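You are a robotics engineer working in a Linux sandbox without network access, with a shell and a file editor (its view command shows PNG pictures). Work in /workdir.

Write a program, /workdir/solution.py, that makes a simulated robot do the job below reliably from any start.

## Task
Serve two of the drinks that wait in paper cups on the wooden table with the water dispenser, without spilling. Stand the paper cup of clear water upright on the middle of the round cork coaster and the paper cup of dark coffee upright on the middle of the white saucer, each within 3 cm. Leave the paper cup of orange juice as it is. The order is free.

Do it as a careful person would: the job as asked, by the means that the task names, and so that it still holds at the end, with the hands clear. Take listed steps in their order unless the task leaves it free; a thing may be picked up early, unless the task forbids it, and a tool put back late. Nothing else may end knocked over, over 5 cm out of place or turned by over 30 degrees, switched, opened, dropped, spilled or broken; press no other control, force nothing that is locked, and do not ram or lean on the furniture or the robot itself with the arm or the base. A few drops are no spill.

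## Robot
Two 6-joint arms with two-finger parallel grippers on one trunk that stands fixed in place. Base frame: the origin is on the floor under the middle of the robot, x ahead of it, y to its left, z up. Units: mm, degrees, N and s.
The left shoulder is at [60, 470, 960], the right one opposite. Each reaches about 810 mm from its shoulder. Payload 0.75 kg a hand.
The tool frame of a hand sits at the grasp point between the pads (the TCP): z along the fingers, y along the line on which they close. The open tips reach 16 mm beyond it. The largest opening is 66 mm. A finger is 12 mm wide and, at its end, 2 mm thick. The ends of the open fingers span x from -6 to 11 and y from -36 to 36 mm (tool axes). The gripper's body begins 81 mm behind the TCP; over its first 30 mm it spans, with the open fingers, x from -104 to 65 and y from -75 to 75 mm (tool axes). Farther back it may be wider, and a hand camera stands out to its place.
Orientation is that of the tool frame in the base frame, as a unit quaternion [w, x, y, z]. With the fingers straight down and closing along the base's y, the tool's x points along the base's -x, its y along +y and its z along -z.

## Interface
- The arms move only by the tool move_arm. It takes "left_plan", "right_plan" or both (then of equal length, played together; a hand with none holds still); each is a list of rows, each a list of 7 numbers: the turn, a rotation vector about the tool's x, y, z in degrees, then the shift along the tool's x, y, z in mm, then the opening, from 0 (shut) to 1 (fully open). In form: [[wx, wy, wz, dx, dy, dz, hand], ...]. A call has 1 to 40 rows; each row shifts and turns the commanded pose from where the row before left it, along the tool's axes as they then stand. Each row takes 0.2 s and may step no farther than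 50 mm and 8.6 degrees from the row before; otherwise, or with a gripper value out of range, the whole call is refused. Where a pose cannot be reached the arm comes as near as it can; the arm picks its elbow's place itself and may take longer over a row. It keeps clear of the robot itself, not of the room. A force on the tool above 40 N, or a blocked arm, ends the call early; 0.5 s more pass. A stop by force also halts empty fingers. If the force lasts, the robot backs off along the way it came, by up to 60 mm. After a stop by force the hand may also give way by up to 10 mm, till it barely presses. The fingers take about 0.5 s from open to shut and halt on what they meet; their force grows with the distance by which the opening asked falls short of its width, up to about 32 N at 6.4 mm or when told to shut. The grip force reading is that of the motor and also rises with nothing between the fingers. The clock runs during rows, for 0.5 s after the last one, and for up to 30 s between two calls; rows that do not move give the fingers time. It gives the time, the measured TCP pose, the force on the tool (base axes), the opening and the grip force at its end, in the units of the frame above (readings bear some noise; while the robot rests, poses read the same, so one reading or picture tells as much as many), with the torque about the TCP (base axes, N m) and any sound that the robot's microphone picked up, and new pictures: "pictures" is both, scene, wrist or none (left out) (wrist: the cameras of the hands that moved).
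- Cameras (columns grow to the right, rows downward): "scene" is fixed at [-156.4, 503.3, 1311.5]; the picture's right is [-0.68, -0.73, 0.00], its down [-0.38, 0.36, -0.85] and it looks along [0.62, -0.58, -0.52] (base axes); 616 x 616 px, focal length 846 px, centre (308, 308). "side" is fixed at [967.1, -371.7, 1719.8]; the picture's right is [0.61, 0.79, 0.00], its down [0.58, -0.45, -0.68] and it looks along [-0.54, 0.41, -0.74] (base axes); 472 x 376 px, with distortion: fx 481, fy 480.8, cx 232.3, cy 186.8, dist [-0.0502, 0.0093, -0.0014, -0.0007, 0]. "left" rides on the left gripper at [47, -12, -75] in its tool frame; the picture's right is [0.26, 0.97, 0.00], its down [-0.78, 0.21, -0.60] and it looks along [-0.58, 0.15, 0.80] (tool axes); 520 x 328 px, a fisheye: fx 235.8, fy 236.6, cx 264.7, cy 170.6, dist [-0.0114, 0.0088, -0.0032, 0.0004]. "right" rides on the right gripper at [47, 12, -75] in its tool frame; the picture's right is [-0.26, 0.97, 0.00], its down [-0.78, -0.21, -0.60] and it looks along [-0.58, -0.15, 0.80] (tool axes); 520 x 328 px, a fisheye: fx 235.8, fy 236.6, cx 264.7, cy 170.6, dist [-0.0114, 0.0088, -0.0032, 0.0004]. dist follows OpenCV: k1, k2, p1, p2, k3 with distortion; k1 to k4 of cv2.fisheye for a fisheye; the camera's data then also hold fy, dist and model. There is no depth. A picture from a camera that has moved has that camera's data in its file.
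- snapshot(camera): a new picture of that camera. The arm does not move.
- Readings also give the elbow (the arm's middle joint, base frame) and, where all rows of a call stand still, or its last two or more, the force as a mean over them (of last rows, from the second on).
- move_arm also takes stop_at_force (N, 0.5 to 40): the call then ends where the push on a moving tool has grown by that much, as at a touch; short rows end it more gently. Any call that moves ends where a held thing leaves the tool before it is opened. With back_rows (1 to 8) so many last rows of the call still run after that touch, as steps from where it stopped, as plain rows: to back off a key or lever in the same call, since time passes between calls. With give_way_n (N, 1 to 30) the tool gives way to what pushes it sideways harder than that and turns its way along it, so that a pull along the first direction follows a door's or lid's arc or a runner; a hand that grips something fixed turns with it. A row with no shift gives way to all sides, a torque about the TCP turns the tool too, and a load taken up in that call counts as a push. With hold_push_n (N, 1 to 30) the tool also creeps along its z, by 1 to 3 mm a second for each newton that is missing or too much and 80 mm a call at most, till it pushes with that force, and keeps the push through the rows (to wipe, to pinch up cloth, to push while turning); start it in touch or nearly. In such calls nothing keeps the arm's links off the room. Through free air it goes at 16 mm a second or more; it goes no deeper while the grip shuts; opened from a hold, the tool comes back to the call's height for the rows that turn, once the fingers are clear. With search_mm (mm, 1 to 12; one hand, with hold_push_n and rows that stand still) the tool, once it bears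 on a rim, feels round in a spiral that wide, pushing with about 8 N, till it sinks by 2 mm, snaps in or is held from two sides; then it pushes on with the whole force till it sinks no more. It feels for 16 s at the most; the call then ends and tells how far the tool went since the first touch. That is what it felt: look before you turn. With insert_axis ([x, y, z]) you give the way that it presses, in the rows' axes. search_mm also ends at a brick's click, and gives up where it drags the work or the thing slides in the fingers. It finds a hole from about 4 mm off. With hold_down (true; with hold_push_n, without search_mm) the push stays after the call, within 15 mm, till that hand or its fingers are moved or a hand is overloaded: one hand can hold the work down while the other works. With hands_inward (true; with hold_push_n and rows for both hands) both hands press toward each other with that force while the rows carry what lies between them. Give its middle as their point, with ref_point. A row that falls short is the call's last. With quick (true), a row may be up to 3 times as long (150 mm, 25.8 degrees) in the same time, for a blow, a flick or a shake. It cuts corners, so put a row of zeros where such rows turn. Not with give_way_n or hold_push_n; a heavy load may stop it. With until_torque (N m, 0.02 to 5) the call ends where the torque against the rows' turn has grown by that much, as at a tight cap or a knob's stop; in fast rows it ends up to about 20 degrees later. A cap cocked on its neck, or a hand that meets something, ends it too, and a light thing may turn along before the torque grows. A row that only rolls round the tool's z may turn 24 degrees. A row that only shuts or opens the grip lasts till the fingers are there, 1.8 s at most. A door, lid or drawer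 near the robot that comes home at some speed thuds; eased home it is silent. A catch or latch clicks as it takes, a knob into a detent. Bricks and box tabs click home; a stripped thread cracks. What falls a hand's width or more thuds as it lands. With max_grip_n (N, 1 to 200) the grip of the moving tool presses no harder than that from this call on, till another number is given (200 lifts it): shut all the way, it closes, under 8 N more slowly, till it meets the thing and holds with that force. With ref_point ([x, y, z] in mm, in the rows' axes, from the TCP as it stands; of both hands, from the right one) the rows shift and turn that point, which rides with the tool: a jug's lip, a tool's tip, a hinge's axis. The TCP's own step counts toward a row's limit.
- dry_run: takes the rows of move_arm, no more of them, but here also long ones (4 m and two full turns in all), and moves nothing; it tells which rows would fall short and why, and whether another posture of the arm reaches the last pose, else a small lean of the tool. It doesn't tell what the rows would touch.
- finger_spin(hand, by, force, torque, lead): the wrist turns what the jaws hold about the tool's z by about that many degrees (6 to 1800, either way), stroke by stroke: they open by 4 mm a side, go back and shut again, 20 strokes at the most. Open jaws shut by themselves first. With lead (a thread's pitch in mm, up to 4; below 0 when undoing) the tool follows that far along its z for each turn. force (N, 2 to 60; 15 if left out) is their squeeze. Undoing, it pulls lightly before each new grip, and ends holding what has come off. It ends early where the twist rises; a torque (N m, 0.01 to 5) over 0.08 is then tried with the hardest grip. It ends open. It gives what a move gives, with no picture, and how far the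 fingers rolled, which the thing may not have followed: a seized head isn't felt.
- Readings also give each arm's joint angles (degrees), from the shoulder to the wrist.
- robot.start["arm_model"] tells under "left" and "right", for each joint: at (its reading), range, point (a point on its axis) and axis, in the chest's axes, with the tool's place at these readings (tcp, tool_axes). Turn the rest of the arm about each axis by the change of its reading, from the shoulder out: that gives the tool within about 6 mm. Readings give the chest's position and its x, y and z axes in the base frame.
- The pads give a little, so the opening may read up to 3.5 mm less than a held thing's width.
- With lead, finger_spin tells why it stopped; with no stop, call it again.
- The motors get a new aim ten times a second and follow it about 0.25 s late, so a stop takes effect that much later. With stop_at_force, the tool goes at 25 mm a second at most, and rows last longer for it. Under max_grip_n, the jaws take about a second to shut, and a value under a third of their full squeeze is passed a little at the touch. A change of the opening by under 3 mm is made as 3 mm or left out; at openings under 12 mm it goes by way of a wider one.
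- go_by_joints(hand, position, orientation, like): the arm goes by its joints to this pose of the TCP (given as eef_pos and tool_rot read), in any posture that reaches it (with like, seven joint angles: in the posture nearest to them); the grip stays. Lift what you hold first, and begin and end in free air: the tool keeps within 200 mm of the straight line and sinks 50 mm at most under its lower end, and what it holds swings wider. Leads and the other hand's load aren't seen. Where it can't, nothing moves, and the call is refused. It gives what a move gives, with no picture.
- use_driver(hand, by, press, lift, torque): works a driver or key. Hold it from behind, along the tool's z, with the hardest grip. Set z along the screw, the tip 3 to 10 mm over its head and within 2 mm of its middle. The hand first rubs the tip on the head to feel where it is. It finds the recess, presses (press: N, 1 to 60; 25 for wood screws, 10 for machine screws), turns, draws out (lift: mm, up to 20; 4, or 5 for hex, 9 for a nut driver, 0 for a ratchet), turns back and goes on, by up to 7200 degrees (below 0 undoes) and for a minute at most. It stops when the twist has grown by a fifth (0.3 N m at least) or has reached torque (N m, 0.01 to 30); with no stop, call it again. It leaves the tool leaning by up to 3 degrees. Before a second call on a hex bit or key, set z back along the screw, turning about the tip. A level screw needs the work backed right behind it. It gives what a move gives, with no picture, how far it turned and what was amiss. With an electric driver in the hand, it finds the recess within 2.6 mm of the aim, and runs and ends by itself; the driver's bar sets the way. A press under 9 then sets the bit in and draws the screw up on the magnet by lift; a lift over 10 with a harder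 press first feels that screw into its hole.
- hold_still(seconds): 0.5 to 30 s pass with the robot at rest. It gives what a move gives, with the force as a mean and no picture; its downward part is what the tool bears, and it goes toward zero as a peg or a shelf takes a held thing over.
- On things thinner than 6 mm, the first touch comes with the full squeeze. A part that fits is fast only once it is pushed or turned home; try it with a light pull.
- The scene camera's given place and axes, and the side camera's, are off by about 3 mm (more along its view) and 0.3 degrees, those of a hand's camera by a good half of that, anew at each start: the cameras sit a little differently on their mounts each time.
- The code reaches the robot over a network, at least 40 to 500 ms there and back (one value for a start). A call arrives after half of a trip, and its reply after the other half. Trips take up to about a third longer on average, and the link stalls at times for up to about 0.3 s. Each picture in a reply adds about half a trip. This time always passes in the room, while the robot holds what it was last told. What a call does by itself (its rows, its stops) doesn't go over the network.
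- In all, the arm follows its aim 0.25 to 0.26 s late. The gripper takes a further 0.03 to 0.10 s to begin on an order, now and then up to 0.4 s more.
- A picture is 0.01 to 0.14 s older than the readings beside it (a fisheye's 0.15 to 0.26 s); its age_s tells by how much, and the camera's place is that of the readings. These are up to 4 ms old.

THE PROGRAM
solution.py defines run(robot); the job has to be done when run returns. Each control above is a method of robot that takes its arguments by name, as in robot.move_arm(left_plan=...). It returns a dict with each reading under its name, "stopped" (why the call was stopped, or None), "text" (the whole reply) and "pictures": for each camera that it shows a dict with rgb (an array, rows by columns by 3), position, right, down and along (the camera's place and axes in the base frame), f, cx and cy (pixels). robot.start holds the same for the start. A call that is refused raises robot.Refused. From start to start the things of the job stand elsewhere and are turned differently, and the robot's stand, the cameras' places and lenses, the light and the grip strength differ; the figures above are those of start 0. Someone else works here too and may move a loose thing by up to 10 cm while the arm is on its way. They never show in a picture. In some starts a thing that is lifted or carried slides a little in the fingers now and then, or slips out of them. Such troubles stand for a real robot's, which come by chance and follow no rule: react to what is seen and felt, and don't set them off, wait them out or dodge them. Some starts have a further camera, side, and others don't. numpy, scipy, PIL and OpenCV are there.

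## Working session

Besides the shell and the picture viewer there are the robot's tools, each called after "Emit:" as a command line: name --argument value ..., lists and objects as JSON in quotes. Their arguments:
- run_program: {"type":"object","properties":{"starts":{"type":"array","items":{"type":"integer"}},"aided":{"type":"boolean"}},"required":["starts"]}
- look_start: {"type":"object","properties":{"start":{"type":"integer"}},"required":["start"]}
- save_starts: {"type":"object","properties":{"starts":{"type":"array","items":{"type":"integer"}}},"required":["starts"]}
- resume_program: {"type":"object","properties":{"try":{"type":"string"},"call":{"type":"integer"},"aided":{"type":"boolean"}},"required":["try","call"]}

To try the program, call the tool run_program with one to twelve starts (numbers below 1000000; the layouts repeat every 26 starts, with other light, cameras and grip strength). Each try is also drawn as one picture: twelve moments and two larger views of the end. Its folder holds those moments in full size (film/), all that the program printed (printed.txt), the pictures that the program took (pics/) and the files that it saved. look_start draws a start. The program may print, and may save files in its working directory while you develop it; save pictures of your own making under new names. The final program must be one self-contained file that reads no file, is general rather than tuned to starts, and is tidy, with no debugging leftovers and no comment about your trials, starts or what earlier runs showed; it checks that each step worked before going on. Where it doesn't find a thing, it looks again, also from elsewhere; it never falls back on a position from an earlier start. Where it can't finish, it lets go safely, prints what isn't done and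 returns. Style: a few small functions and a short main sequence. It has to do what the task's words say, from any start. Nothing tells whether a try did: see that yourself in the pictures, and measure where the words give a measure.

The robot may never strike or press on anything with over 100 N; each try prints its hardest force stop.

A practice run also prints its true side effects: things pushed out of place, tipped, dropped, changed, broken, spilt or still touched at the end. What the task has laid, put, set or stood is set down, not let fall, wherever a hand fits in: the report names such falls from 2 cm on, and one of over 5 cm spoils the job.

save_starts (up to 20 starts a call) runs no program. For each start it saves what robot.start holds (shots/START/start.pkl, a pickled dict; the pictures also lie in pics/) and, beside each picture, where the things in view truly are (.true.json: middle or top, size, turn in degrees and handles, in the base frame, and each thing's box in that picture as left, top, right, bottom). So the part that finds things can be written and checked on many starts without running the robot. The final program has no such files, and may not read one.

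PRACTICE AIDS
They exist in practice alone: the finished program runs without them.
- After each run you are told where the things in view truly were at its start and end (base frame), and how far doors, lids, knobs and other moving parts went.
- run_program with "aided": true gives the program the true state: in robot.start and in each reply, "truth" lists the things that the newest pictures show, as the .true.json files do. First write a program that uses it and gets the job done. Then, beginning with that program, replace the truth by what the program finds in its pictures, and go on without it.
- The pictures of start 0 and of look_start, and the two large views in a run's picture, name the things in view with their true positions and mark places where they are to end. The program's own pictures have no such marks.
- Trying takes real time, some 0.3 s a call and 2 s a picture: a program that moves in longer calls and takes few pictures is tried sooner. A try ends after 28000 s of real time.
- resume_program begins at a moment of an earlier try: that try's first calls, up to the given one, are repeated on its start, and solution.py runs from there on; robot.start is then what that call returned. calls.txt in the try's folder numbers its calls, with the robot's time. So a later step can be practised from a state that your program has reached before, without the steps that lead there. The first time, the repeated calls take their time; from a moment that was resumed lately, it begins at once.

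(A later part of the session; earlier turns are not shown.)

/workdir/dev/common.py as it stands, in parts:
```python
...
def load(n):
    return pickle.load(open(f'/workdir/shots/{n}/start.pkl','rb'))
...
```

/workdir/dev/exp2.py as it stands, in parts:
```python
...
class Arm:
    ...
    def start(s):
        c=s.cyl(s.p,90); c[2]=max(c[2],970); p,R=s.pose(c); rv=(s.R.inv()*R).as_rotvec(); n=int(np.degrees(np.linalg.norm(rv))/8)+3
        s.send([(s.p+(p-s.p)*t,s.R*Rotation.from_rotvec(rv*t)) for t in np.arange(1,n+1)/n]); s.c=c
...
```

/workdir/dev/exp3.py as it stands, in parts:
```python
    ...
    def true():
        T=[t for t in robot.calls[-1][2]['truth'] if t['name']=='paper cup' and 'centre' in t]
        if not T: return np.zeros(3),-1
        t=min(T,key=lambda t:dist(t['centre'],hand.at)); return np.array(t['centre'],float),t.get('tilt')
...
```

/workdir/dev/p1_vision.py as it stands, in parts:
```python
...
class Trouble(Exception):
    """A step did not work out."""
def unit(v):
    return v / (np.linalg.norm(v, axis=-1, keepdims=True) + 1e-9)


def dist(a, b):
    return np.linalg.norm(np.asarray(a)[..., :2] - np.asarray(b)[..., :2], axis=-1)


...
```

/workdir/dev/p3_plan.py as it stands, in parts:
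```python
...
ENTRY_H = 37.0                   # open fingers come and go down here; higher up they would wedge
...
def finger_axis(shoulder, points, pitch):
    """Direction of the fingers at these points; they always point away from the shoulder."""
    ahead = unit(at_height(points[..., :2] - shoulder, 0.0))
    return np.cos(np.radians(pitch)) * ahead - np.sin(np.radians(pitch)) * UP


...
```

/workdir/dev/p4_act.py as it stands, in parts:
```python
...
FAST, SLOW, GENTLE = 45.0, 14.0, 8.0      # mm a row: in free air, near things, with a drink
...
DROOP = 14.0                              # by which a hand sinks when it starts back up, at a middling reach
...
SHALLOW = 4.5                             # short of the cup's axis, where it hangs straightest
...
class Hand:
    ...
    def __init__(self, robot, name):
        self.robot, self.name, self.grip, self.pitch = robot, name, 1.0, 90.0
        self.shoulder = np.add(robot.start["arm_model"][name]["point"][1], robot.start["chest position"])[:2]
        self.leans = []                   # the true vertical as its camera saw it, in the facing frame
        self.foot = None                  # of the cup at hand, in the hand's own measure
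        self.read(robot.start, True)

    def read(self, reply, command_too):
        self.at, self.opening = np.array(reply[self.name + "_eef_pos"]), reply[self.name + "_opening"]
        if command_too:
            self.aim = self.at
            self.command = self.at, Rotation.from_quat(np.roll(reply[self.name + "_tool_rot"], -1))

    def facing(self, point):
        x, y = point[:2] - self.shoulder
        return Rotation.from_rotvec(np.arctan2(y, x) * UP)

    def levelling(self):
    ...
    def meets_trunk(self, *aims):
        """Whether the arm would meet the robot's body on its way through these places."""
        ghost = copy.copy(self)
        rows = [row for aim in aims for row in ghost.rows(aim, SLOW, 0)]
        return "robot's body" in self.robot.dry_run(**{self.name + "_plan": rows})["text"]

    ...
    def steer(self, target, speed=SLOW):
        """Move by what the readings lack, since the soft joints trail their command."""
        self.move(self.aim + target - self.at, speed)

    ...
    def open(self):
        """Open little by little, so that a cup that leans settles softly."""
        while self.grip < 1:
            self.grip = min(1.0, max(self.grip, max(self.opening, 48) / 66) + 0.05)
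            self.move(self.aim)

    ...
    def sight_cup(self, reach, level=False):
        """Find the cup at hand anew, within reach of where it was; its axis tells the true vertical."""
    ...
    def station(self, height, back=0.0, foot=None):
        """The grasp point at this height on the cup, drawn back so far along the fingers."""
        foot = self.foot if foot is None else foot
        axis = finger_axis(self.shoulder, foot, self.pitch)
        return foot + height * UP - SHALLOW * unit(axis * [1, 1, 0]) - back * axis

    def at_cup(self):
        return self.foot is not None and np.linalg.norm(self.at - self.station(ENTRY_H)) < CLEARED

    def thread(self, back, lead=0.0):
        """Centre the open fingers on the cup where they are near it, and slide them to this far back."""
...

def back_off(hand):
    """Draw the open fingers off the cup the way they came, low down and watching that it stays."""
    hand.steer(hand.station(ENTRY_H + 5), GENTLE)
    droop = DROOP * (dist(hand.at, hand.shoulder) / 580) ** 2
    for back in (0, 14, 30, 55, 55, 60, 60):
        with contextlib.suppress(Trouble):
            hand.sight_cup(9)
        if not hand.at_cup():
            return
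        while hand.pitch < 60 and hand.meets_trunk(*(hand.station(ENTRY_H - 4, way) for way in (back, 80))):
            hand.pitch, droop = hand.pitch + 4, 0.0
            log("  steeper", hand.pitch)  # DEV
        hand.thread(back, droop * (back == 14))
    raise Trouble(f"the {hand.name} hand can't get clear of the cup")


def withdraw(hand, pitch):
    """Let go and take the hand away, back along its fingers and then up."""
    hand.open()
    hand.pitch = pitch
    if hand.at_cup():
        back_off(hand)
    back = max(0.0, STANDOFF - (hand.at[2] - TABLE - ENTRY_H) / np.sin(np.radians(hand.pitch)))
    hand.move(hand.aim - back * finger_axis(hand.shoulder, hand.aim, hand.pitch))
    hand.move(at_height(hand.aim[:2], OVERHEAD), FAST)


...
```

Emit:
run_program --starts '[58,110,84,32]' --aided true

```text
start 58: the program ran to its end; ended at 274 s after 183 calls; force stops 0; side effects: none; picture: runs/029_start58/film.png
truly, at the start (base frame, mm): paper cup middle [475.0, 75.0, 790.0], turned -3.0 degrees; coaster top [376.0, 4.0, 756.0], turned 51.0 degrees; paper cup middle [398.0, 183.0, 790.0], turned 86.0 degrees; saucer top [267.0, 115.0, 756.0], turned -45.0 degrees; coaster middle [376.0, 4.0, 753.0], turned 51.0 degrees; saucer middle [267.0, 115.0, 760.0], turned -45.0 degrees; paper cup middle [521.0, 412.0, 790.0], turned -45.0 degrees; hot tap lever middle [763.0, -65.0, 913.0], turned to -0.0 degrees (shut 0.0, open 13.0)
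truly, at the end (base frame, mm): paper cup middle [379.0, 7.0, 796.0], turned 1.0 degrees; coaster top [376.0, 5.0, 756.0], turned 51.0 degrees; paper cup middle [267.0, 113.0, 796.0], turned 88.0 degrees; saucer top [267.0, 115.0, 756.0], turned -45.0 degrees; paper cup middle [521.0, 412.0, 790.0], turned -45.0 degrees; saucer middle [267.0, 115.0, 760.0], turned -45.0 degrees
truly, parts that move: hot tap lever turns from 0 (shut) to 13 (open) degrees: -0 at the start, -0 to -0 on the way, -0 at the end; cold tap lever turns from 0 (shut) to 13 (open) degrees: -0 at the start, -0 to -0 on the way, -0 at the end
The coffee is on the saucer.
The water is on the coaster.

start 110: the program ran to its end; ended at 208 s after 173 calls; force stops 0; side effects: none; picture: runs/029_start110/film.png
truly, at the start (base frame, mm): paper cup middle [475.0, 75.0, 790.0], turned -3.0 degrees; coaster top [376.0, 4.0, 756.0], turned 51.0 degrees; paper cup middle [398.0, 183.0, 790.0], turned 86.0 degrees; saucer top [267.0, 115.0, 756.0], turned -45.0 degrees; coaster middle [376.0, 4.0, 753.0], turned 51.0 degrees; saucer middle [267.0, 115.0, 760.0], turned -45.0 degrees; paper cup middle [521.0, 412.0, 790.0], turned -45.0 degrees
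truly, at the end (base frame, mm): paper cup middle [379.0, 8.0, 796.0], turned 2.0 degrees; coaster top [376.0, 4.0, 756.0], turned 51.0 degrees; paper cup middle [274.0, 104.0, 796.0], turned 58.0 degrees; saucer top [267.0, 115.0, 756.0], turned -45.0 degrees; paper cup middle [521.0, 412.0, 790.0], turned -45.0 degrees; saucer middle [267.0, 115.0, 760.0], turned -45.0 degrees
truly, parts that move: hot tap lever turns from 0 (shut) to 13 (open) degrees: -0 at the start, -0 to -0 on the way, -0 at the end; cold tap lever turns from 0 (shut) to 13 (open) degrees: -0 at the start, -0 to -0 on the way, -0 at the end
The coffee is on the saucer.
The water is on the coaster.

start 84: the program ran to its end; ended at 213 s after 170 calls; force stops 0; side effects: none; picture: runs/029_start84/film.png
truly, at the start (base frame, mm): paper cup middle [475.0, 75.0, 790.0], turned -3.0 degrees; coaster top [376.0, 4.0, 756.0], turned 51.0 degrees; paper cup middle [398.0, 183.0, 790.0], turned 87.0 degrees; saucer top [267.0, 115.0, 756.0], turned -45.0 degrees; paper cup middle [521.0, 412.0, 790.0], turned -45.0 degrees; coaster middle [376.0, 4.0, 753.0], turned 51.0 degrees; saucer middle [267.0, 115.0, 760.0], turned -45.0 degrees; hot tap lever middle [763.0, -64.0, 913.0], turned to -0.0 degrees (shut 0.0, open 13.0)
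truly, at the end (base frame, mm): paper cup middle [369.0, 11.0, 796.0], turned 2.0 degrees; coaster top [376.0, 5.0, 756.0], turned 51.0 degrees; paper cup middle [274.0, 118.0, 796.0], turned 76.0 degrees; saucer top [267.0, 115.0, 756.0], turned -45.0 degrees; paper cup middle [521.0, 412.0, 790.0], turned -45.0 degrees; saucer middle [267.0, 115.0, 760.0], turned -45.0 degrees
truly, parts that move: hot tap lever turns from 0 (shut) to 13 (open) degrees: -0 at the start, -0 to -0 on the way, -0 at the end; cold tap lever turns from 0 (shut) to 13 (open) degrees: -0 at the start, -0 to -0 on the way, -0 at the end
The coffee is on the saucer.
The water is on the coaster.

start 32: the program ran to its end; ended at 210 s after 173 calls; force stops 0; side effects: none; picture: runs/029_start32/film.png
truly, at the start (base frame, mm): paper cup middle [475.0, 75.0, 790.0], turned -3.0 degrees; coaster top [376.0, 4.0, 756.0], turned 51.0 degrees; paper cup middle [398.0, 183.0, 790.0], turned 86.0 degrees; saucer top [267.0, 115.0, 756.0], turned -45.0 degrees; coaster middle [376.0, 4.0, 753.0], turned 51.0 degrees; saucer middle [267.0, 115.0, 760.0], turned -45.0 degrees; paper cup middle [521.0, 412.0, 790.0], turned -45.0 degrees; hot tap lever middle [763.0, -65.0, 913.0], turned to -0.0 degrees (shut 0.0, open 13.0)
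truly, at the end (base frame, mm): paper cup middle [373.0, 3.0, 796.0], turned 1.0 degrees; coaster top [377.0, 5.0, 756.0], turned 51.0 degrees; paper cup middle [269.0, 114.0, 796.0], turned 68.0 degrees; saucer top [267.0, 115.0, 756.0], turned -45.0 degrees; paper cup middle [521.0, 412.0, 790.0], turned -45.0 degrees; saucer middle [267.0, 115.0, 760.0], turned -45.0 degrees
truly, parts that move: hot tap lever turns from 0 (shut) to 13 (open) degrees: -0 at the start, -0 to -0 on the way, -0 at the end; cold tap lever turns from 0 (shut) to 13 (open) degrees: -0 at the start, -0 to -0 on the way, -0 at the end
The coffee is on the saucer.
The water is on the coaster.
```

```bash
cd /workdir; python dev/t_exit.py runs/029_* 2>&1 | cut -c1-330; for r in 029_start58 029_start110; do echo == $r; f=runs/$r/log.txt; n=$(grep -n "slip match" $f | tail -1 | cut -d: -f1); tail -n +$n $f | head -50 | cut -c1-260; done
```

```text
== runs/029_start110
 grasp [-4. -0.8 47.5] slide 0 tilt max 2 lev [] | down 18/2(17/-3) 13/2(12/-3) 8/2(7/-2) 6/1(5/-1) | out 2,3,41 4,-2,42 26,1,43 30,1,55 58,-2,73 | moved [380, 7, 796, 1] [380, 7, 796, 1]
 grasp [-6.5 -0.6 45.8] slide -1 tilt max 4 lev [] | down 15/2(14/2) 11/2(10/2) 7/2(7/3) 6/0(6/1) | out 3,-2,44 12,1,36 11,-3,51 14,-2,65 32,-2,87 | moved [281, 114, 796, 0] [274, 104, 796, 0]
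== runs/029_start32
 grasp [-3.8 1.7 48.5] slide -0 tilt max 3 lev [] | down 16/3(16/-3) 11/2(10/-2) 7/1(6/-1) 6/1(6/0) | out 1,1,46 4,-1,38 28,-2,43 28,1,54 51,1,70 | moved [373, 3, 796, 1] [373, 3, 796, 1]
 grasp [-5.1 -1.4 46.8] slide 0 tilt max 2 lev [] | down 21/2(22/-3) 15/2(14/-3) 10/2(10/-2) 6/1(6/0) | out 1,-2,46 11,1,38 11,-1,50 11,-3,67 30,-3,87 | moved [277, 122, 796, 1] [269, 114, 796, 0]
== runs/029_start58
 grasp [-4.2 -2.3 45.3] slide -0 tilt max 3 lev [] | down 6/0(4/-2) 6/0(4/-2) 6/0(4/-2) 6/0(4/-3) | out 13,1,40 -4,2,39 24,-2,43 27,4,56 64,-4,77 | moved [379, 7, 796, 0] [379, 7, 796, 0]
 grasp [-5.5 -0.2 46.7] slide 0 tilt max 2 lev [] | down 13/2(12/-2) 10/2(9/-2) 7/2(6/-2) 6/0(6/-1) | out 2,-3,45 10,0,36 8,-1,52 14,-1,62 30,-4,88 | moved [282, 112, 796, 0] [267, 113, 796, 0]
== runs/029_start84
 grasp [-3.6 2. 47.4] slide -9 tilt max 3 lev [] | down 17/1(16/-2) 12/1(11/-2) 6/0(5/-1) 6/0(5/0) | out 3,2,45 3,-1,37 27,-2,43 28,-0,54 60,-1,74 | moved [369, 11, 796, 0] [369, 11, 796, 0]
 grasp [-5.5 -1.5 46. ] slide 0 tilt max 2 lev [] | down 13/2(12/-2) 10/2(9/-2) 7/1(6/-2) 6/0(5/-0) | out 3,1,44 14,5,26 12,-2,47 13,-0,67 28,-2,86 | moved [279, 118, 796, 0] [274, 118, 796, 0]
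== 029_start58
#155  slip match 0.95 slide 0.90 swing 1.1 lean -0.6 open 51.8 place [283.2 109.9 755.5]
#156 t239.5 L 3 rows d [0. 0. 0.] at [261.6  99.5 806. ] open 55.4 1.3 F [-2.2  6.   5.1] j456 [  0.3 -25.5  -8.3]  
#157 t241.0 L 3 rows d [0. 0. 0.] at [261.8  99.5 805.9] open 58.6 0.5 F [-2.5  7.7  3.5] j456 [  0.9 -25.4  -8.7]  
#158 t242.5 L 3 rows d [0. 0. 0.] at [260.4  98.6 805.5] open 61.6 0.4 F [-3.5  3.5  5.8] j456 [ -0.8 -25.4  -7.6]  
        TRUE paper cup [282.0, 111.0, 796.0] tilt 0
#159 t244.0 L 3 rows d [0. 0. 0.] at [261.8  99.7 805. ] open 65.6 0.0 F [-1.1  6.7  3. ] j456 [  0.6 -25.2  -8.5]  
#160 t245.5 L 3 rows d [0. 0. 0.] at [261.8  99.5 805. ] open 65.6 0.1 F [-1.   5.7  1.8] j456 [  0.6 -25.2  -8.5]  
#161 t247.2 L 4 rows d [ 4.2 -2.5  2.2] at [261.8  99.3 804.8] open 65.6 0.1 F [-1.7  5.5  6.3] j456 [  0.6 -25.2  -8.5]  
#162  cup fit 0.58 foot-tcp [  2.5  -2.8 -45. ] lean [-4.1 -3.8]
  steeper 48.0
  steeper 52.0
  steeper 56.0
#167 t253.1 L 13 rows d [-0.5 -2.8  0. ] at [257.  104.  791.2] open 65.6 0.4 F [-2.7  5.6 -9.5] j456 [-1.7 -5.  -8.9]  
        TRUE paper cup [281.0, 110.0, 796.0] tilt 0
#168 t254.6 L 3 rows d [-6.9  0.5 -1.9] at [259.4 100.6 795.1] open 65.6 0.3 F [-1.9  4.6 -9.8] j456 [-3.3 -3.7 -7.5]  
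        TRUE paper cup [281.0, 108.0, 796.0] tilt 0
#169  cup fit 0.52 foot-tcp [ 10.2   0.3 -36.5] lean [-0.5 -4.2]
#171 t257.6 L 4 rows d [ -5.3   1.2 -11. ] at [260.9  98.4 810.8] open 65.6 0.2 F [  4.6  -7.2 -11. ] j456 [-5.4 -1.6 -5.2]  
        TRUE paper cup [278.0, 106.0, 797.0] tilt 2
#172  cup fit 0.63 foot-tcp [  7.7  -1.  -51.8] lean [-1.8 -6. ]
#174 t260.5 L 4 rows d [  4.8  -2.  -16.2] at [253.4 107.2 822. ] open 65.6 0.1 F [  7.2 -10.5 -10.2] j456 [-6.7 -0.8 -4.1]  
        TRUE paper cup [273.0, 109.0, 798.0] tilt 5
#175  cup fit 0.79 foot-tcp [ 14.5  -1.4 -61.7] lean [-1.9 -9.2]
        TRUE paper cup [272.0, 109.0, 798.0] tilt 4
#177 t263.8 L 6 rows d [  4.1  -2.2 -29.1] at [240.6 124.5 845.5] open 65.6 0.3 F [  4.5 -10.5  -7. ] j456 [-5.   2.1 -5.6]  
        TRUE paper cup [269.0, 113.0, 796.0] tilt 0
#178  cup fit 0.86 foot-tcp [ 30.   -3.6 -87.8] lean [-1.7 -5.4]
#179 t268.3 L 14 rows d [ -3.5   0.7 -99.4] at [217.  170.8 931.7] open 65.6 0.0 F [  6.5 -10.4  -3.3] j456 [ -0.2  20.7 -10.4]  
        TRUE paper cup [267.0, 113.0, 796.0] tilt 0
#180 t269.8 L 3 rows d [ -8.6   1.6 -12. ] at [214.  176.2 940.2] open 65.6 0.0 F [  0.2   0.8 -10.3] j456 [ -0.3  24.2 -10.3]  
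#181 t271.9 L 0 rows d [0. 0. 0.] at [420.6 404.6 974.9] open 65.6 0.0 F [-12.4   2.7  -5. ] j456 [ 0.1 63.1 -0.4]  
  look scene:#182    saucer [270.9 110. ] 0.6;    coaster [375.5  -0.1] 0.45;    water [380.1   2.4] 0.86;    coffee [268.6 108.8] 0.8;
  look side:#183    coaster [376.1   5. ] 0.39;
PLAN []
== 029_start110
#147  slip match 0.88 slide -0.87 swing 2.5 lean 0.8 open 52.2 place [277.1 114.8 755.8]
#148 t180.9 L 3 rows d [0. 0. 0.] at [258.1 106.5 808.4] open 55.7 1.4 F [-4.4 10.3  4.7] j456 [  1.  -25.   -8.7]  
#149 t182.1 L 3 rows d [0. 0. 0.] at [257.6 105.5 807.7] open 58.9 0.7 F [-4.4  5.8  6.2] j456 [ -0.4 -25.5  -7.8]  
        TRUE paper cup [280.0, 113.0, 796.0] tilt 0
#150 t183.3 L 3 rows d [0. 0. 0.] at [257.7 105.9 806.8] open 61.8 0.1 F [-3.4  7.7  2.8] j456 [ -0.3 -25.2  -7.9]  
#151 t184.5 L 3 rows d [0. 0. 0.] at [257.5 105.4 807. ] open 65.9 0.0 F [-2.2  4.3  6.2] j456 [ -0.7 -25.2  -7.6]  
#152 t185.7 L 3 rows d [0. 0. 0.] at [257.7 105.2 807.2] open 65.9 0.1 F [-3.9  4.2  6.7] j456 [ -0.7 -25.2  -7.6]  
#153 t187.1 L 4 rows d [ 4.7 -0.1  2.9] at [257.7 104.9 805.2] open 65.9 0.0 F [-3.   1.9  7.2] j456 [ -0.8 -25.8  -7.5]  
#154  cup fit 0.60 foot-tcp [  3.2  -2.  -43.9] lean [-3.6 -4.2]
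  steeper 48.0
  steeper 52.0
  steeper 56.0
  steeper 60.0
#159 t191.7 L 17 rows d [-0.3 -2.   0. ] at [252.6 109.7 792.8] open 65.9 0.1 F [ -1.8   5.3 -10.7] j456 [-4.3  1.6 -7. ]  
        TRUE paper cup [277.0, 110.0, 796.0] tilt 0
#160 t193.0 L 3 rows d [-7.3  1.7 -1.8] at [255.2 105.  796. ] open 65.9 0.2 F [ -2.7   3.5 -10.6] j456 [  1.5   3.1 -13. ]  
        TRUE paper cup [277.0, 107.0, 796.0] tilt 0
#161  cup fit 0.69 foot-tcp [ 11.9   1.4 -36.1] lean [-0.8 -4.3]
#162 t194.8 L 4 rows d [ -6.8   2.8 -10.8] at [258.9 105.  810.4] open 65.9 0.1 F [ -0.2   2.4 -11. ] j456 [ -1.5   5.9 -10.1]  
        TRUE paper cup [276.0, 105.0, 796.0] tilt 0
#163  cup fit 0.75 foot-tcp [ 10.7  -2.8 -51.2] lean [-1.9 -4.5]
#164 t196.3 L 3 rows d [-0.6 -2.8  0. ] at [257.1 103.6 810.8] open 65.9 0.2 F [ 1.3 -1.3 -8. ] j456 [-1.3  5.9 -9.9]  
        TRUE paper cup [275.0, 105.0, 796.0] tilt 0
#165 t197.7 L 4 rows d [  1.7  -0.8 -14.5] at [255.  105.9 824.8] open 65.9 0.1 F [  6.9 -10.7  -8.6] j456 [ -0.8   6.6 -10.6]  
        TRUE paper cup [274.0, 104.0, 796.0] tilt 0
#166  cup fit 0.84 foot-tcp [ 13.7  -2.3 -65.3] lean [-1.5 -5.5]
#167 t199.9 L 6 rows d [  4.8  -3.2 -26. ] at [244.9 120.8 846. ] open 65.9 0.0 F [  6.1 -10.4  -6.9] j456 [ -0.2   9.2 -11.3]  
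#168  cup fit 0.86 foot-tcp [ 31.9  -2.4 -87.2] lean [-2. -6.]
#169 t203.6 L 14 rows d [  -3.3    0.7 -101.8] at [220.3 163.1 937.4] open 65.9 0.0 F [  5.1 -10.4  -3.1] j456 [  0.   27.7 -11.5]  
#170 t204.8 L 3 rows d [-3.4  0.7 -5.5] at [218.4 167.2 940. ] open 65.9 0.0 F [ -0.5  -1.6 -10.1] j456 [  0.1  29.3 -11.6]  
#171 t206.6 L 0 rows d [0. 0. 0.] at [421.4 405.  974.6] open 65.9 0.0 F [-13.3   1.1  -5.6] j456 [ 0.  63.2 -0.3]  
  look scene:#172    saucer [265.4 113. ] 0.68;    coaster [376.5   0.7] 0.68;    water [375.9   7.4] 0.72;    coffee [268.7 104.6] 0.61;
  look side:#173    saucer [271.9 107.9] 0.89;    coffee [279.1  96. ] 0.82;    water [385.7  -1.3] 0.8;
PLAN []
```

```bash
cd /workdir; cat dev/t_plan.py; python dev/t_plan.py 2>&1 | cut -c1-250; python - <<'E'
import pickle,json,glob
s=pickle.load(open('/workdir/shots/0/start.pkl','rb'))
print(s['arm_model']['left']['range'])
for i in range(26):
    T={}
    for f in glob.glob(f'/workdir/shots/{i}/pics/*.true.json'):
        d=json.load(open(f)); d=d if isinstance(d,list) else d.get('things',d)
        for t in d:
            c=t.get('centre')
            if c and ('cup' in t['name'] or t['name'] in('saucer','coaster')): T[(t['name'][:6],round(c[0]),round(c[1]))]=1
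    print(i,[k for k in T if k[1]<345])
E
```

```text
from p3_plan import *
from t_juice import world
import time,sys
np.set_printoptions(suppress=True,precision=0,linewidth=170)
SH={'left':np.array([60,470.]),'right':np.array([60,-470.])}
class T:
    def __init__(s,w,extra=()): s.things=w; s.places=list(w.values())+list(extra); s.setbacks=Counter()
def show(w,P):
    o=[]; w=dict(w)
    for m in P or []:
        a=(w,m.cup,SH[m.hand],m.pitch); off=dist(m.to,w[GOALS[m.cup]])
        o.append('%s/%s/%d %s r%d>%d c%.1f,%.1f g%d'%(m.cup[0],m.hand[0].upper(),m.pitch,'goal+%d'%off if off<20 else m.to,dist(w[m.cup],SH[m.hand]),dist(m.to,SH[m.hand]),access_cost(*a,w[m.cup][None])[0],access_cost(*a,m.to[None])[0],carry_gap(*a,m.to[None])[0]))
        w[m.cup]=m.to
    return ' | '.join(o)
if __name__=='__main__':
    for n in range(26):
        w=world(n); t=time.time(); P=plan(T(w),SH)
        print(n,'%.1fs'%(time.time()-t),show(w,P))
0 0.1s c/L/39 goal+0 r460>400 c0.0,0.2 g93 | w/L/39 goal+0 r622>634 c0.0,0.0 g72
1 0.1s w/R/34 goal+0 r690>579 c0.0,0.0 g96 | c/L/34 goal+0 r503>503 c0.0,0.0 g81
2 0.2s w/R/34 goal+0 r655>485 c0.0,0.0 g190 | c/L/34 goal+0 r541>459 c0.0,0.0 g79
3 0.2s c/L/34 goal+0 r526>477 c0.0,0.0 g102 | w/L/39 goal+0 r677>714 c0.0,0.8 g73
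4 4.4s c/L/34 [530. 240.] r572>523 c0.0,0.0 g61 | w/L/39 goal+0 r685>630 c0.1,0.0 g47 | c/L/34 goal+0 r523>484 c0.0,0.0 g72
5 0.1s c/L/34 goal+0 r554>464 c0.0,0.0 g71 | w/L/44 goal+0 r684>678 c0.0,0.0 g68
6 4.7s w/R/34 goal+0 r685>569 c0.0,0.0 g48 | c/L/44 goal+6 r443>413 c0.0,1.2 g72
7 0.1s w/R/34 goal+0 r658>531 c0.0,0.0 g161 | c/L/34 goal+0 r513>545 c0.0,0.0 g99
8 0.1s c/L/34 goal+0 r495>466 c0.0,0.0 g91 | w/R/34 goal+0 r707>578 c0.1,0.0 g81
9 0.1s c/L/34 goal+0 r568>467 c0.0,0.0 g87 | w/L/39 goal+0 r699>680 c0.1,0.3 g61
10 0.7s c/L/34 [570. 300.] r512>537 c0.0,0.0 g61 | w/L/34 goal+0 r632>657 c0.3,0.0 g31 | c/L/34 goal+0 r537>482 c0.0,0.0 g61
11 11.6s c/L/34 goal+0 r500>444 c0.0,0.0 g126 | w/L/44 [550.  20.] r671>665 c0.0,0.0 g75 | w/R/34 goal+0 r692>672 c0.0,0.0 g107
12 1.5s w/L/44 [570.  40.] r688>667 c0.1,0.0 g43 | c/L/34 goal+0 r538>521 c0.0,0.0 g71 | w/R/34 goal+0 r721>637 c0.7,0.0 g30
13 2.7s c/L/34 goal+0 r534>441 c0.0,0.0 g88 | w/L/39 [570.  20.] r658>680 c0.0,0.0 g81 | w/R/34 goal+0 r707>638 c0.1,0.0 g122
14 0.1s c/L/34 goal+0 r481>500 c0.0,0.0 g99 | w/R/34 goal+0 r705>553 c0.0,0.0 g53
15 2.9s c/L/34 [510. 240.] r499>505 c0.0,0.0 g99 | w/L/39 goal+0 r667>667 c0.1,0.0 g47 | c/L/34 goal+0 r505>515 c0.0,0.0 g78
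16 1.1s c/L/34 goal+0 r529>467 c0.0,0.0 g113 | w/L/34 [570.  20.] r696>680 c0.0,0.0 g93 | w/R/34 goal+0 r707>649 c0.1,0.0 g114
17 0.6s c/L/34 goal+0 r520>450 c0.0,0.0 g86 | w/L/34 [550.  40.] r667>651 c0.0,0.0 g65 | w/R/34 goal+0 r707>608 c0.1,0.0 g92
18 0.1s w/R/34 goal+0 r695>543 c0.0,0.0 g89 | c/L/34 goal+0 r518>474 c0.0,0.1 g125
19 0.1s w/L/44 goal+0 r631>667 c0.5,0.0 g41 | c/L/34 goal+0 r472>482 c0.0,0.0 g112
20 0.7s c/L/34 goal+0 r506>417 c0.0,0.2 g70 | w/L/34 [550.  40.] r618>651 c0.0,0.0 g66 | w/R/34 goal+0 r707>626 c0.1,0.0 g123
21 0.1s w/R/34 goal+0 r700>535 c0.0,0.0 g184 | c/L/34 goal+0 r506>510 c0.0,0.0 g51
22 0.1s c/L/34 goal+0 r552>478 c0.0,0.0 g61 | w/L/44 goal+0 r669>691 c0.0,0.2 g64
23 0.1s c/L/34 goal+0 r473>430 c0.0,0.0 g142 | w/L/39 goal+0 r670>671 c0.0,0.0 g71
24 0.1s w/L/34 goal+0 r695>700 c0.0,0.0 g69 | c/L/34 goal+0 r512>512 c0.0,0.0 g119
25 0.1s w/R/34 goal+0 r698>541 c0.0,0.0 g142 | c/L/39 goal+0 r493>460 c0.0,0.0 g112
[[-175.0, 175.0], [-104.0, 70.0], [0.0, 0.0], [2.0, 178.0], [-175.0, 175.0], [-105.0, 126.0], [-175.0, 175.0]]
0 [('saucer', 302, 151)]
1 []
2 []
3 []
4 []
5 []
6 [('saucer', 267, 115)]
7 []
8 [('saucer', 338, 95)]
9 []
10 []
11 []
12 []
13 []
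14 []
15 []
16 [('saucer', 321, 82)]
17 [('saucer', 338, 115)]
18 [('saucer', 313, 69)]
19 []
20 [('saucer', 324, 147)]
21 [('saucer', 339, 43)]
22 []
23 []
24 []
25 [('saucer', 303, 79)]
```

```bash
cd /workdir; python - <<'E'
p='dev/p4_act.py'; s=open(p).read()
s=s.replace('''self.robot, self.name, self.grip, self.pitch = robot, name, 1.0, 90.0''','''self.robot, self.name, self.grip, self.pitch, self.yaw = robot, name, 1.0, 90.0, 0.0''')
s=s.replace('''        return Rotation.from_rotvec(np.arctan2(y, x) * UP)
''','''        return Rotation.from_rotvec((np.arctan2(y, x) + np.radians(self.yaw)) * UP)
''')
s=s.replace('''        axis = finger_axis(self.shoulder, foot, self.pitch)
        return foot + height * UP - SHALLOW * unit(axis * [1, 1, 0]) - back * axis
''','''        slope = np.radians(self.pitch)
        return foot + self.facing(foot).apply([-SHALLOW - back * np.cos(slope), 0, height + back * np.sin(slope)])
''')
old=s[s.index('def back_off'):s.index('def withdraw')]
new='''def back_off(hand):
    """Draw the open fingers off the cup, low down; where the trunk is in the way, swing round the cup first."""
    hand.steer(hand.station(ENTRY_H + 5), GENTLE)
    for hand.yaw in -np.sign(hand.shoulder[1]) * np.array([0, 8, 16, -8, -16, 24]):
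        if not hand.meets_trunk(hand.station(ENTRY_H), hand.station(ENTRY_H - 8, 12), hand.station(ENTRY_H - 8, 80)):
            break
    log("  yaw", hand.yaw)  # DEV
    droop = DROOP * (dist(hand.at, hand.shoulder) / 580) ** 2
    for back in (0, 14, 30, 55, 55, 60, 60):
        with contextlib.suppress(Trouble):
            hand.sight_cup(9)
        if not hand.at_cup():
            hand.yaw = 0.0
            return hand.thread(80)
        hand.thread(back, droop * (back == 14))
    raise Trouble(f"the {hand.name} hand can't get clear of the cup")


'''
s=s.replace(old,new)
open(p,'w').write(s)
E
sed -n '/^def back_off/,/^def serve/p' dev/p4_act.py
```

```text
def back_off(hand):
    """Draw the open fingers off the cup, low down; where the trunk is in the way, swing round the cup first."""
    hand.steer(hand.station(ENTRY_H + 5), GENTLE)
    for hand.yaw in -np.sign(hand.shoulder[1]) * np.array([0, 8, 16, -8, -16, 24]):
        if not hand.meets_trunk(hand.station(ENTRY_H), hand.station(ENTRY_H - 8, 12), hand.station(ENTRY_H - 8, 80)):
            break
    log("  yaw", hand.yaw)  # DEV
    droop = DROOP * (dist(hand.at, hand.shoulder) / 580) ** 2
    for back in (0, 14, 30, 55, 55, 60, 60):
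        with contextlib.suppress(Trouble):
            hand.sight_cup(9)
        if not hand.at_cup():
            hand.yaw = 0.0
            return hand.thread(80)
        hand.thread(back, droop * (back == 14))
    raise Trouble(f"the {hand.name} hand can't get clear of the cup")


def withdraw(hand, pitch):
    """Let go and take the hand away, back along its fingers and then up."""
    hand.open()
    hand.pitch = pitch
    if hand.at_cup():
        back_off(hand)
    back = max(0.0, STANDOFF - (hand.at[2] - TABLE - ENTRY_H) / np.sin(np.radians(hand.pitch)))
    hand.move(hand.aim - back * finger_axis(hand.shoulder, hand.aim, hand.pitch))
    hand.move(at_height(hand.aim[:2], OVERHEAD), FAST)


def serve(table, hands):
```

Emit:
run_program --starts '[58,110,84,32,52,51]' --aided true

```text
start 58: the program ran to its end; ended at 271 s after 170 calls; force stops 0; side effects: none; picture: runs/030_start58/film.png
truly, at the start (base frame, mm): paper cup middle [475.0, 75.0, 790.0], turned -3.0 degrees; coaster top [376.0, 4.0, 756.0], turned 51.0 degrees; paper cup middle [398.0, 183.0, 790.0], turned 86.0 degrees; saucer top [267.0, 115.0, 756.0], turned -45.0 degrees; coaster middle [376.0, 4.0, 753.0], turned 51.0 degrees; saucer middle [267.0, 115.0, 760.0], turned -45.0 degrees; paper cup middle [521.0, 412.0, 790.0], turned -45.0 degrees; hot tap lever middle [763.0, -65.0, 913.0], turned to -0.0 degrees (shut 0.0, open 13.0)
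truly, at the end (base frame, mm): paper cup middle [375.0, 4.0, 796.0], turned 1.0 degrees; coaster top [377.0, 5.0, 756.0], turned 51.0 degrees; paper cup middle [276.0, 115.0, 796.0], turned 65.0 degrees; saucer top [267.0, 115.0, 756.0], turned -45.0 degrees; paper cup middle [521.0, 412.0, 790.0], turned -45.0 degrees; saucer middle [267.0, 115.0, 760.0], turned -45.0 degrees
truly, parts that move: hot tap lever turns from 0 (shut) to 13 (open) degrees: -0 at the start, -0 to -0 on the way, -0 at the end; cold tap lever turns from 0 (shut) to 13 (open) degrees: -0 at the start, -0 to -0 on the way, -0 at the end
The coffee is on the saucer.
The water is on the coaster.

start 110: the program ran to its end; ended at 219 s after 176 calls; force stops 0; side effects: none; picture: runs/030_start110/film.png
truly, at the start (base frame, mm): paper cup middle [475.0, 75.0, 790.0], turned -3.0 degrees; coaster top [376.0, 4.0, 756.0], turned 51.0 degrees; paper cup middle [398.0, 183.0, 790.0], turned 86.0 degrees; saucer top [267.0, 115.0, 756.0], turned -45.0 degrees; coaster middle [376.0, 4.0, 753.0], turned 51.0 degrees; saucer middle [267.0, 115.0, 760.0], turned -45.0 degrees; paper cup middle [521.0, 412.0, 790.0], turned -45.0 degrees
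truly, at the end (base frame, mm): paper cup middle [377.0, 12.0, 796.0], turned 0.0 degrees; coaster top [376.0, 5.0, 756.0], turned 51.0 degrees; paper cup middle [282.0, 114.0, 796.0], turned 66.0 degrees; saucer top [267.0, 115.0, 756.0], turned -45.0 degrees; paper cup middle [521.0, 412.0, 790.0], turned -45.0 degrees; saucer middle [267.0, 115.0, 760.0], turned -45.0 degrees
truly, parts that move: hot tap lever turns from 0 (shut) to 13 (open) degrees: -0 at the start, -0 to -0 on the way, -0 at the end; cold tap lever turns from 0 (shut) to 13 (open) degrees: -0 at the start, -0 to -0 on the way, -0 at the end
The coffee is on the saucer.
The water is on the coaster.

start 84: the program ran to its end; ended at 218 s after 166 calls; force stops 0; side effects: none; picture: runs/030_start84/film.png
truly, at the start (base frame, mm): paper cup middle [475.0, 75.0, 790.0], turned -3.0 degrees; coaster top [376.0, 4.0, 756.0], turned 51.0 degrees; paper cup middle [398.0, 183.0, 790.0], turned 87.0 degrees; saucer top [267.0, 115.0, 756.0], turned -45.0 degrees; paper cup middle [521.0, 412.0, 790.0], turned -45.0 degrees; coaster middle [376.0, 4.0, 753.0], turned 51.0 degrees; saucer middle [267.0, 115.0, 760.0], turned -45.0 degrees; hot tap lever middle [763.0, -64.0, 913.0], turned to -0.0 degrees (shut 0.0, open 13.0)
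truly, at the end (base frame, mm): paper cup middle [377.0, 6.0, 796.0], turned 1.0 degrees; coaster top [376.0, 5.0, 756.0], turned 51.0 degrees; paper cup middle [281.0, 120.0, 796.0], turned 65.0 degrees; saucer top [267.0, 115.0, 756.0], turned -45.0 degrees; paper cup middle [521.0, 412.0, 790.0], turned -45.0 degrees; saucer middle [267.0, 115.0, 760.0], turned -45.0 degrees
truly, parts that move: hot tap lever turns from 0 (shut) to 13 (open) degrees: -0 at the start, -0 to -0 on the way, -0 at the end; cold tap lever turns from 0 (shut) to 13 (open) degrees: -0 at the start, -0 to -0 on the way, -0 at the end
The coffee is on the saucer.
The water is on the coaster.

start 32: the program ran to its end; ended at 228 s after 184 calls; force stops 0; side effects: none; picture: runs/030_start32/film.png
truly, at the start (base frame, mm): paper cup middle [475.0, 75.0, 790.0], turned -3.0 degrees; coaster top [376.0, 4.0, 756.0], turned 51.0 degrees; paper cup middle [398.0, 183.0, 790.0], turned 86.0 degrees; saucer top [267.0, 115.0, 756.0], turned -45.0 degrees; coaster middle [376.0, 4.0, 753.0], turned 51.0 degrees; saucer middle [267.0, 115.0, 760.0], turned -45.0 degrees; paper cup middle [521.0, 412.0, 790.0], turned -45.0 degrees; hot tap lever middle [763.0, -65.0, 913.0], turned to -0.0 degrees (shut 0.0, open 13.0)
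truly, at the end (base frame, mm): paper cup middle [375.0, 7.0, 796.0], turned 2.0 degrees; coaster top [376.0, 5.0, 756.0], turned 51.0 degrees; paper cup middle [278.0, 118.0, 796.0], turned 71.0 degrees; saucer top [267.0, 115.0, 756.0], turned -45.0 degrees; paper cup middle [521.0, 412.0, 790.0], turned -45.0 degrees; saucer middle [267.0, 115.0, 760.0], turned -45.0 degrees
truly, parts that move: hot tap lever turns from 0 (shut) to 13 (open) degrees: -0 at the start, -0 to -0 on the way, -0 at the end; cold tap lever turns from 0 (shut) to 13 (open) degrees: -0 at the start, -0 to -0 on the way, -0 at the end
The coffee is on the saucer.
The water is on the coaster.

start 52: the program ran to its end; ended at 198 s after 162 calls; force stops 0; side effects: none; picture: runs/030_start52/film.png
truly, at the start (base frame, mm): paper cup middle [543.0, 78.0, 790.0], turned -113.0 degrees; coaster top [471.0, -14.0, 756.0], turned 127.0 degrees; paper cup middle [441.0, 211.0, 790.0], turned 52.0 degrees; saucer top [302.0, 151.0, 756.0], turned -45.0 degrees; coaster middle [471.0, -14.0, 753.0], turned 127.0 degrees; saucer middle [302.0, 151.0, 760.0], turned -45.0 degrees; paper cup middle [556.0, 448.0, 790.0], turned -45.0 degrees
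truly, at the end (base frame, mm): paper cup middle [475.0, -16.0, 796.0], turned -125.0 degrees; coaster top [471.0, -15.0, 756.0], turned 127.0 degrees; paper cup middle [297.0, 151.0, 796.0], turned 33.0 degrees; saucer top [302.0, 151.0, 756.0], turned -45.0 degrees; paper cup middle [556.0, 448.0, 790.0], turned -45.0 degrees; saucer middle [302.0, 151.0, 760.0], turned -45.0 degrees
truly, parts that move: hot tap lever turns from 0 (shut) to 13 (open) degrees: -0 at the start, -0 to -0 on the way, -0 at the end; cold tap lever turns from 0 (shut) to 13 (open) degrees: -0 at the start, -0 to -0 on the way, -0 at the end
The coffee is on the saucer.
The water is on the coaster.

start 51: the program ran to its end; ended at 216 s after 148 calls; force stops 0; side effects: none; picture: runs/030_start51/film.png
truly, at the start (base frame, mm): paper cup middle [600.0, -28.0, 790.0], turned 172.0 degrees; coaster top [491.0, -143.0, 756.0], turned -144.0 degrees; paper cup middle [452.0, 170.0, 790.0], turned -118.0 degrees; saucer top [303.0, 79.0, 756.0], turned -45.0 degrees; saucer middle [303.0, 79.0, 760.0], turned -45.0 degrees; coaster middle [491.0, -143.0, 753.0], turned -144.0 degrees; paper cup middle [557.0, 376.0, 790.0], turned -45.0 degrees
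truly, at the end (base frame, mm): paper cup middle [489.0, -146.0, 796.0], turned 169.0 degrees; coaster top [491.0, -143.0, 756.0], turned -144.0 degrees; paper cup middle [304.0, 75.0, 796.0], turned -138.0 degrees; saucer top [303.0, 79.0, 756.0], turned -45.0 degrees; paper cup middle [557.0, 376.0, 790.0], turned -45.0 degrees; coaster middle [491.0, -143.0, 753.0], turned -144.0 degrees; saucer middle [303.0, 79.0, 760.0], turned -45.0 degrees
truly, parts that move: hot tap lever turns from 0 (shut) to 13 (open) degrees: -0 at the start, -0 to -0 on the way, -0 at the end; cold tap lever turns from 0 (shut) to 13 (open) degrees: -0 at the start, -0 to -0 on the way, -0 at the end; dispenser power switch turns from -12 (shut) to 12 (open) degrees: -12 at the start, -12 to -12 on the way, -12 at the end
The coffee is on the saucer.
The water is on the coaster.
```

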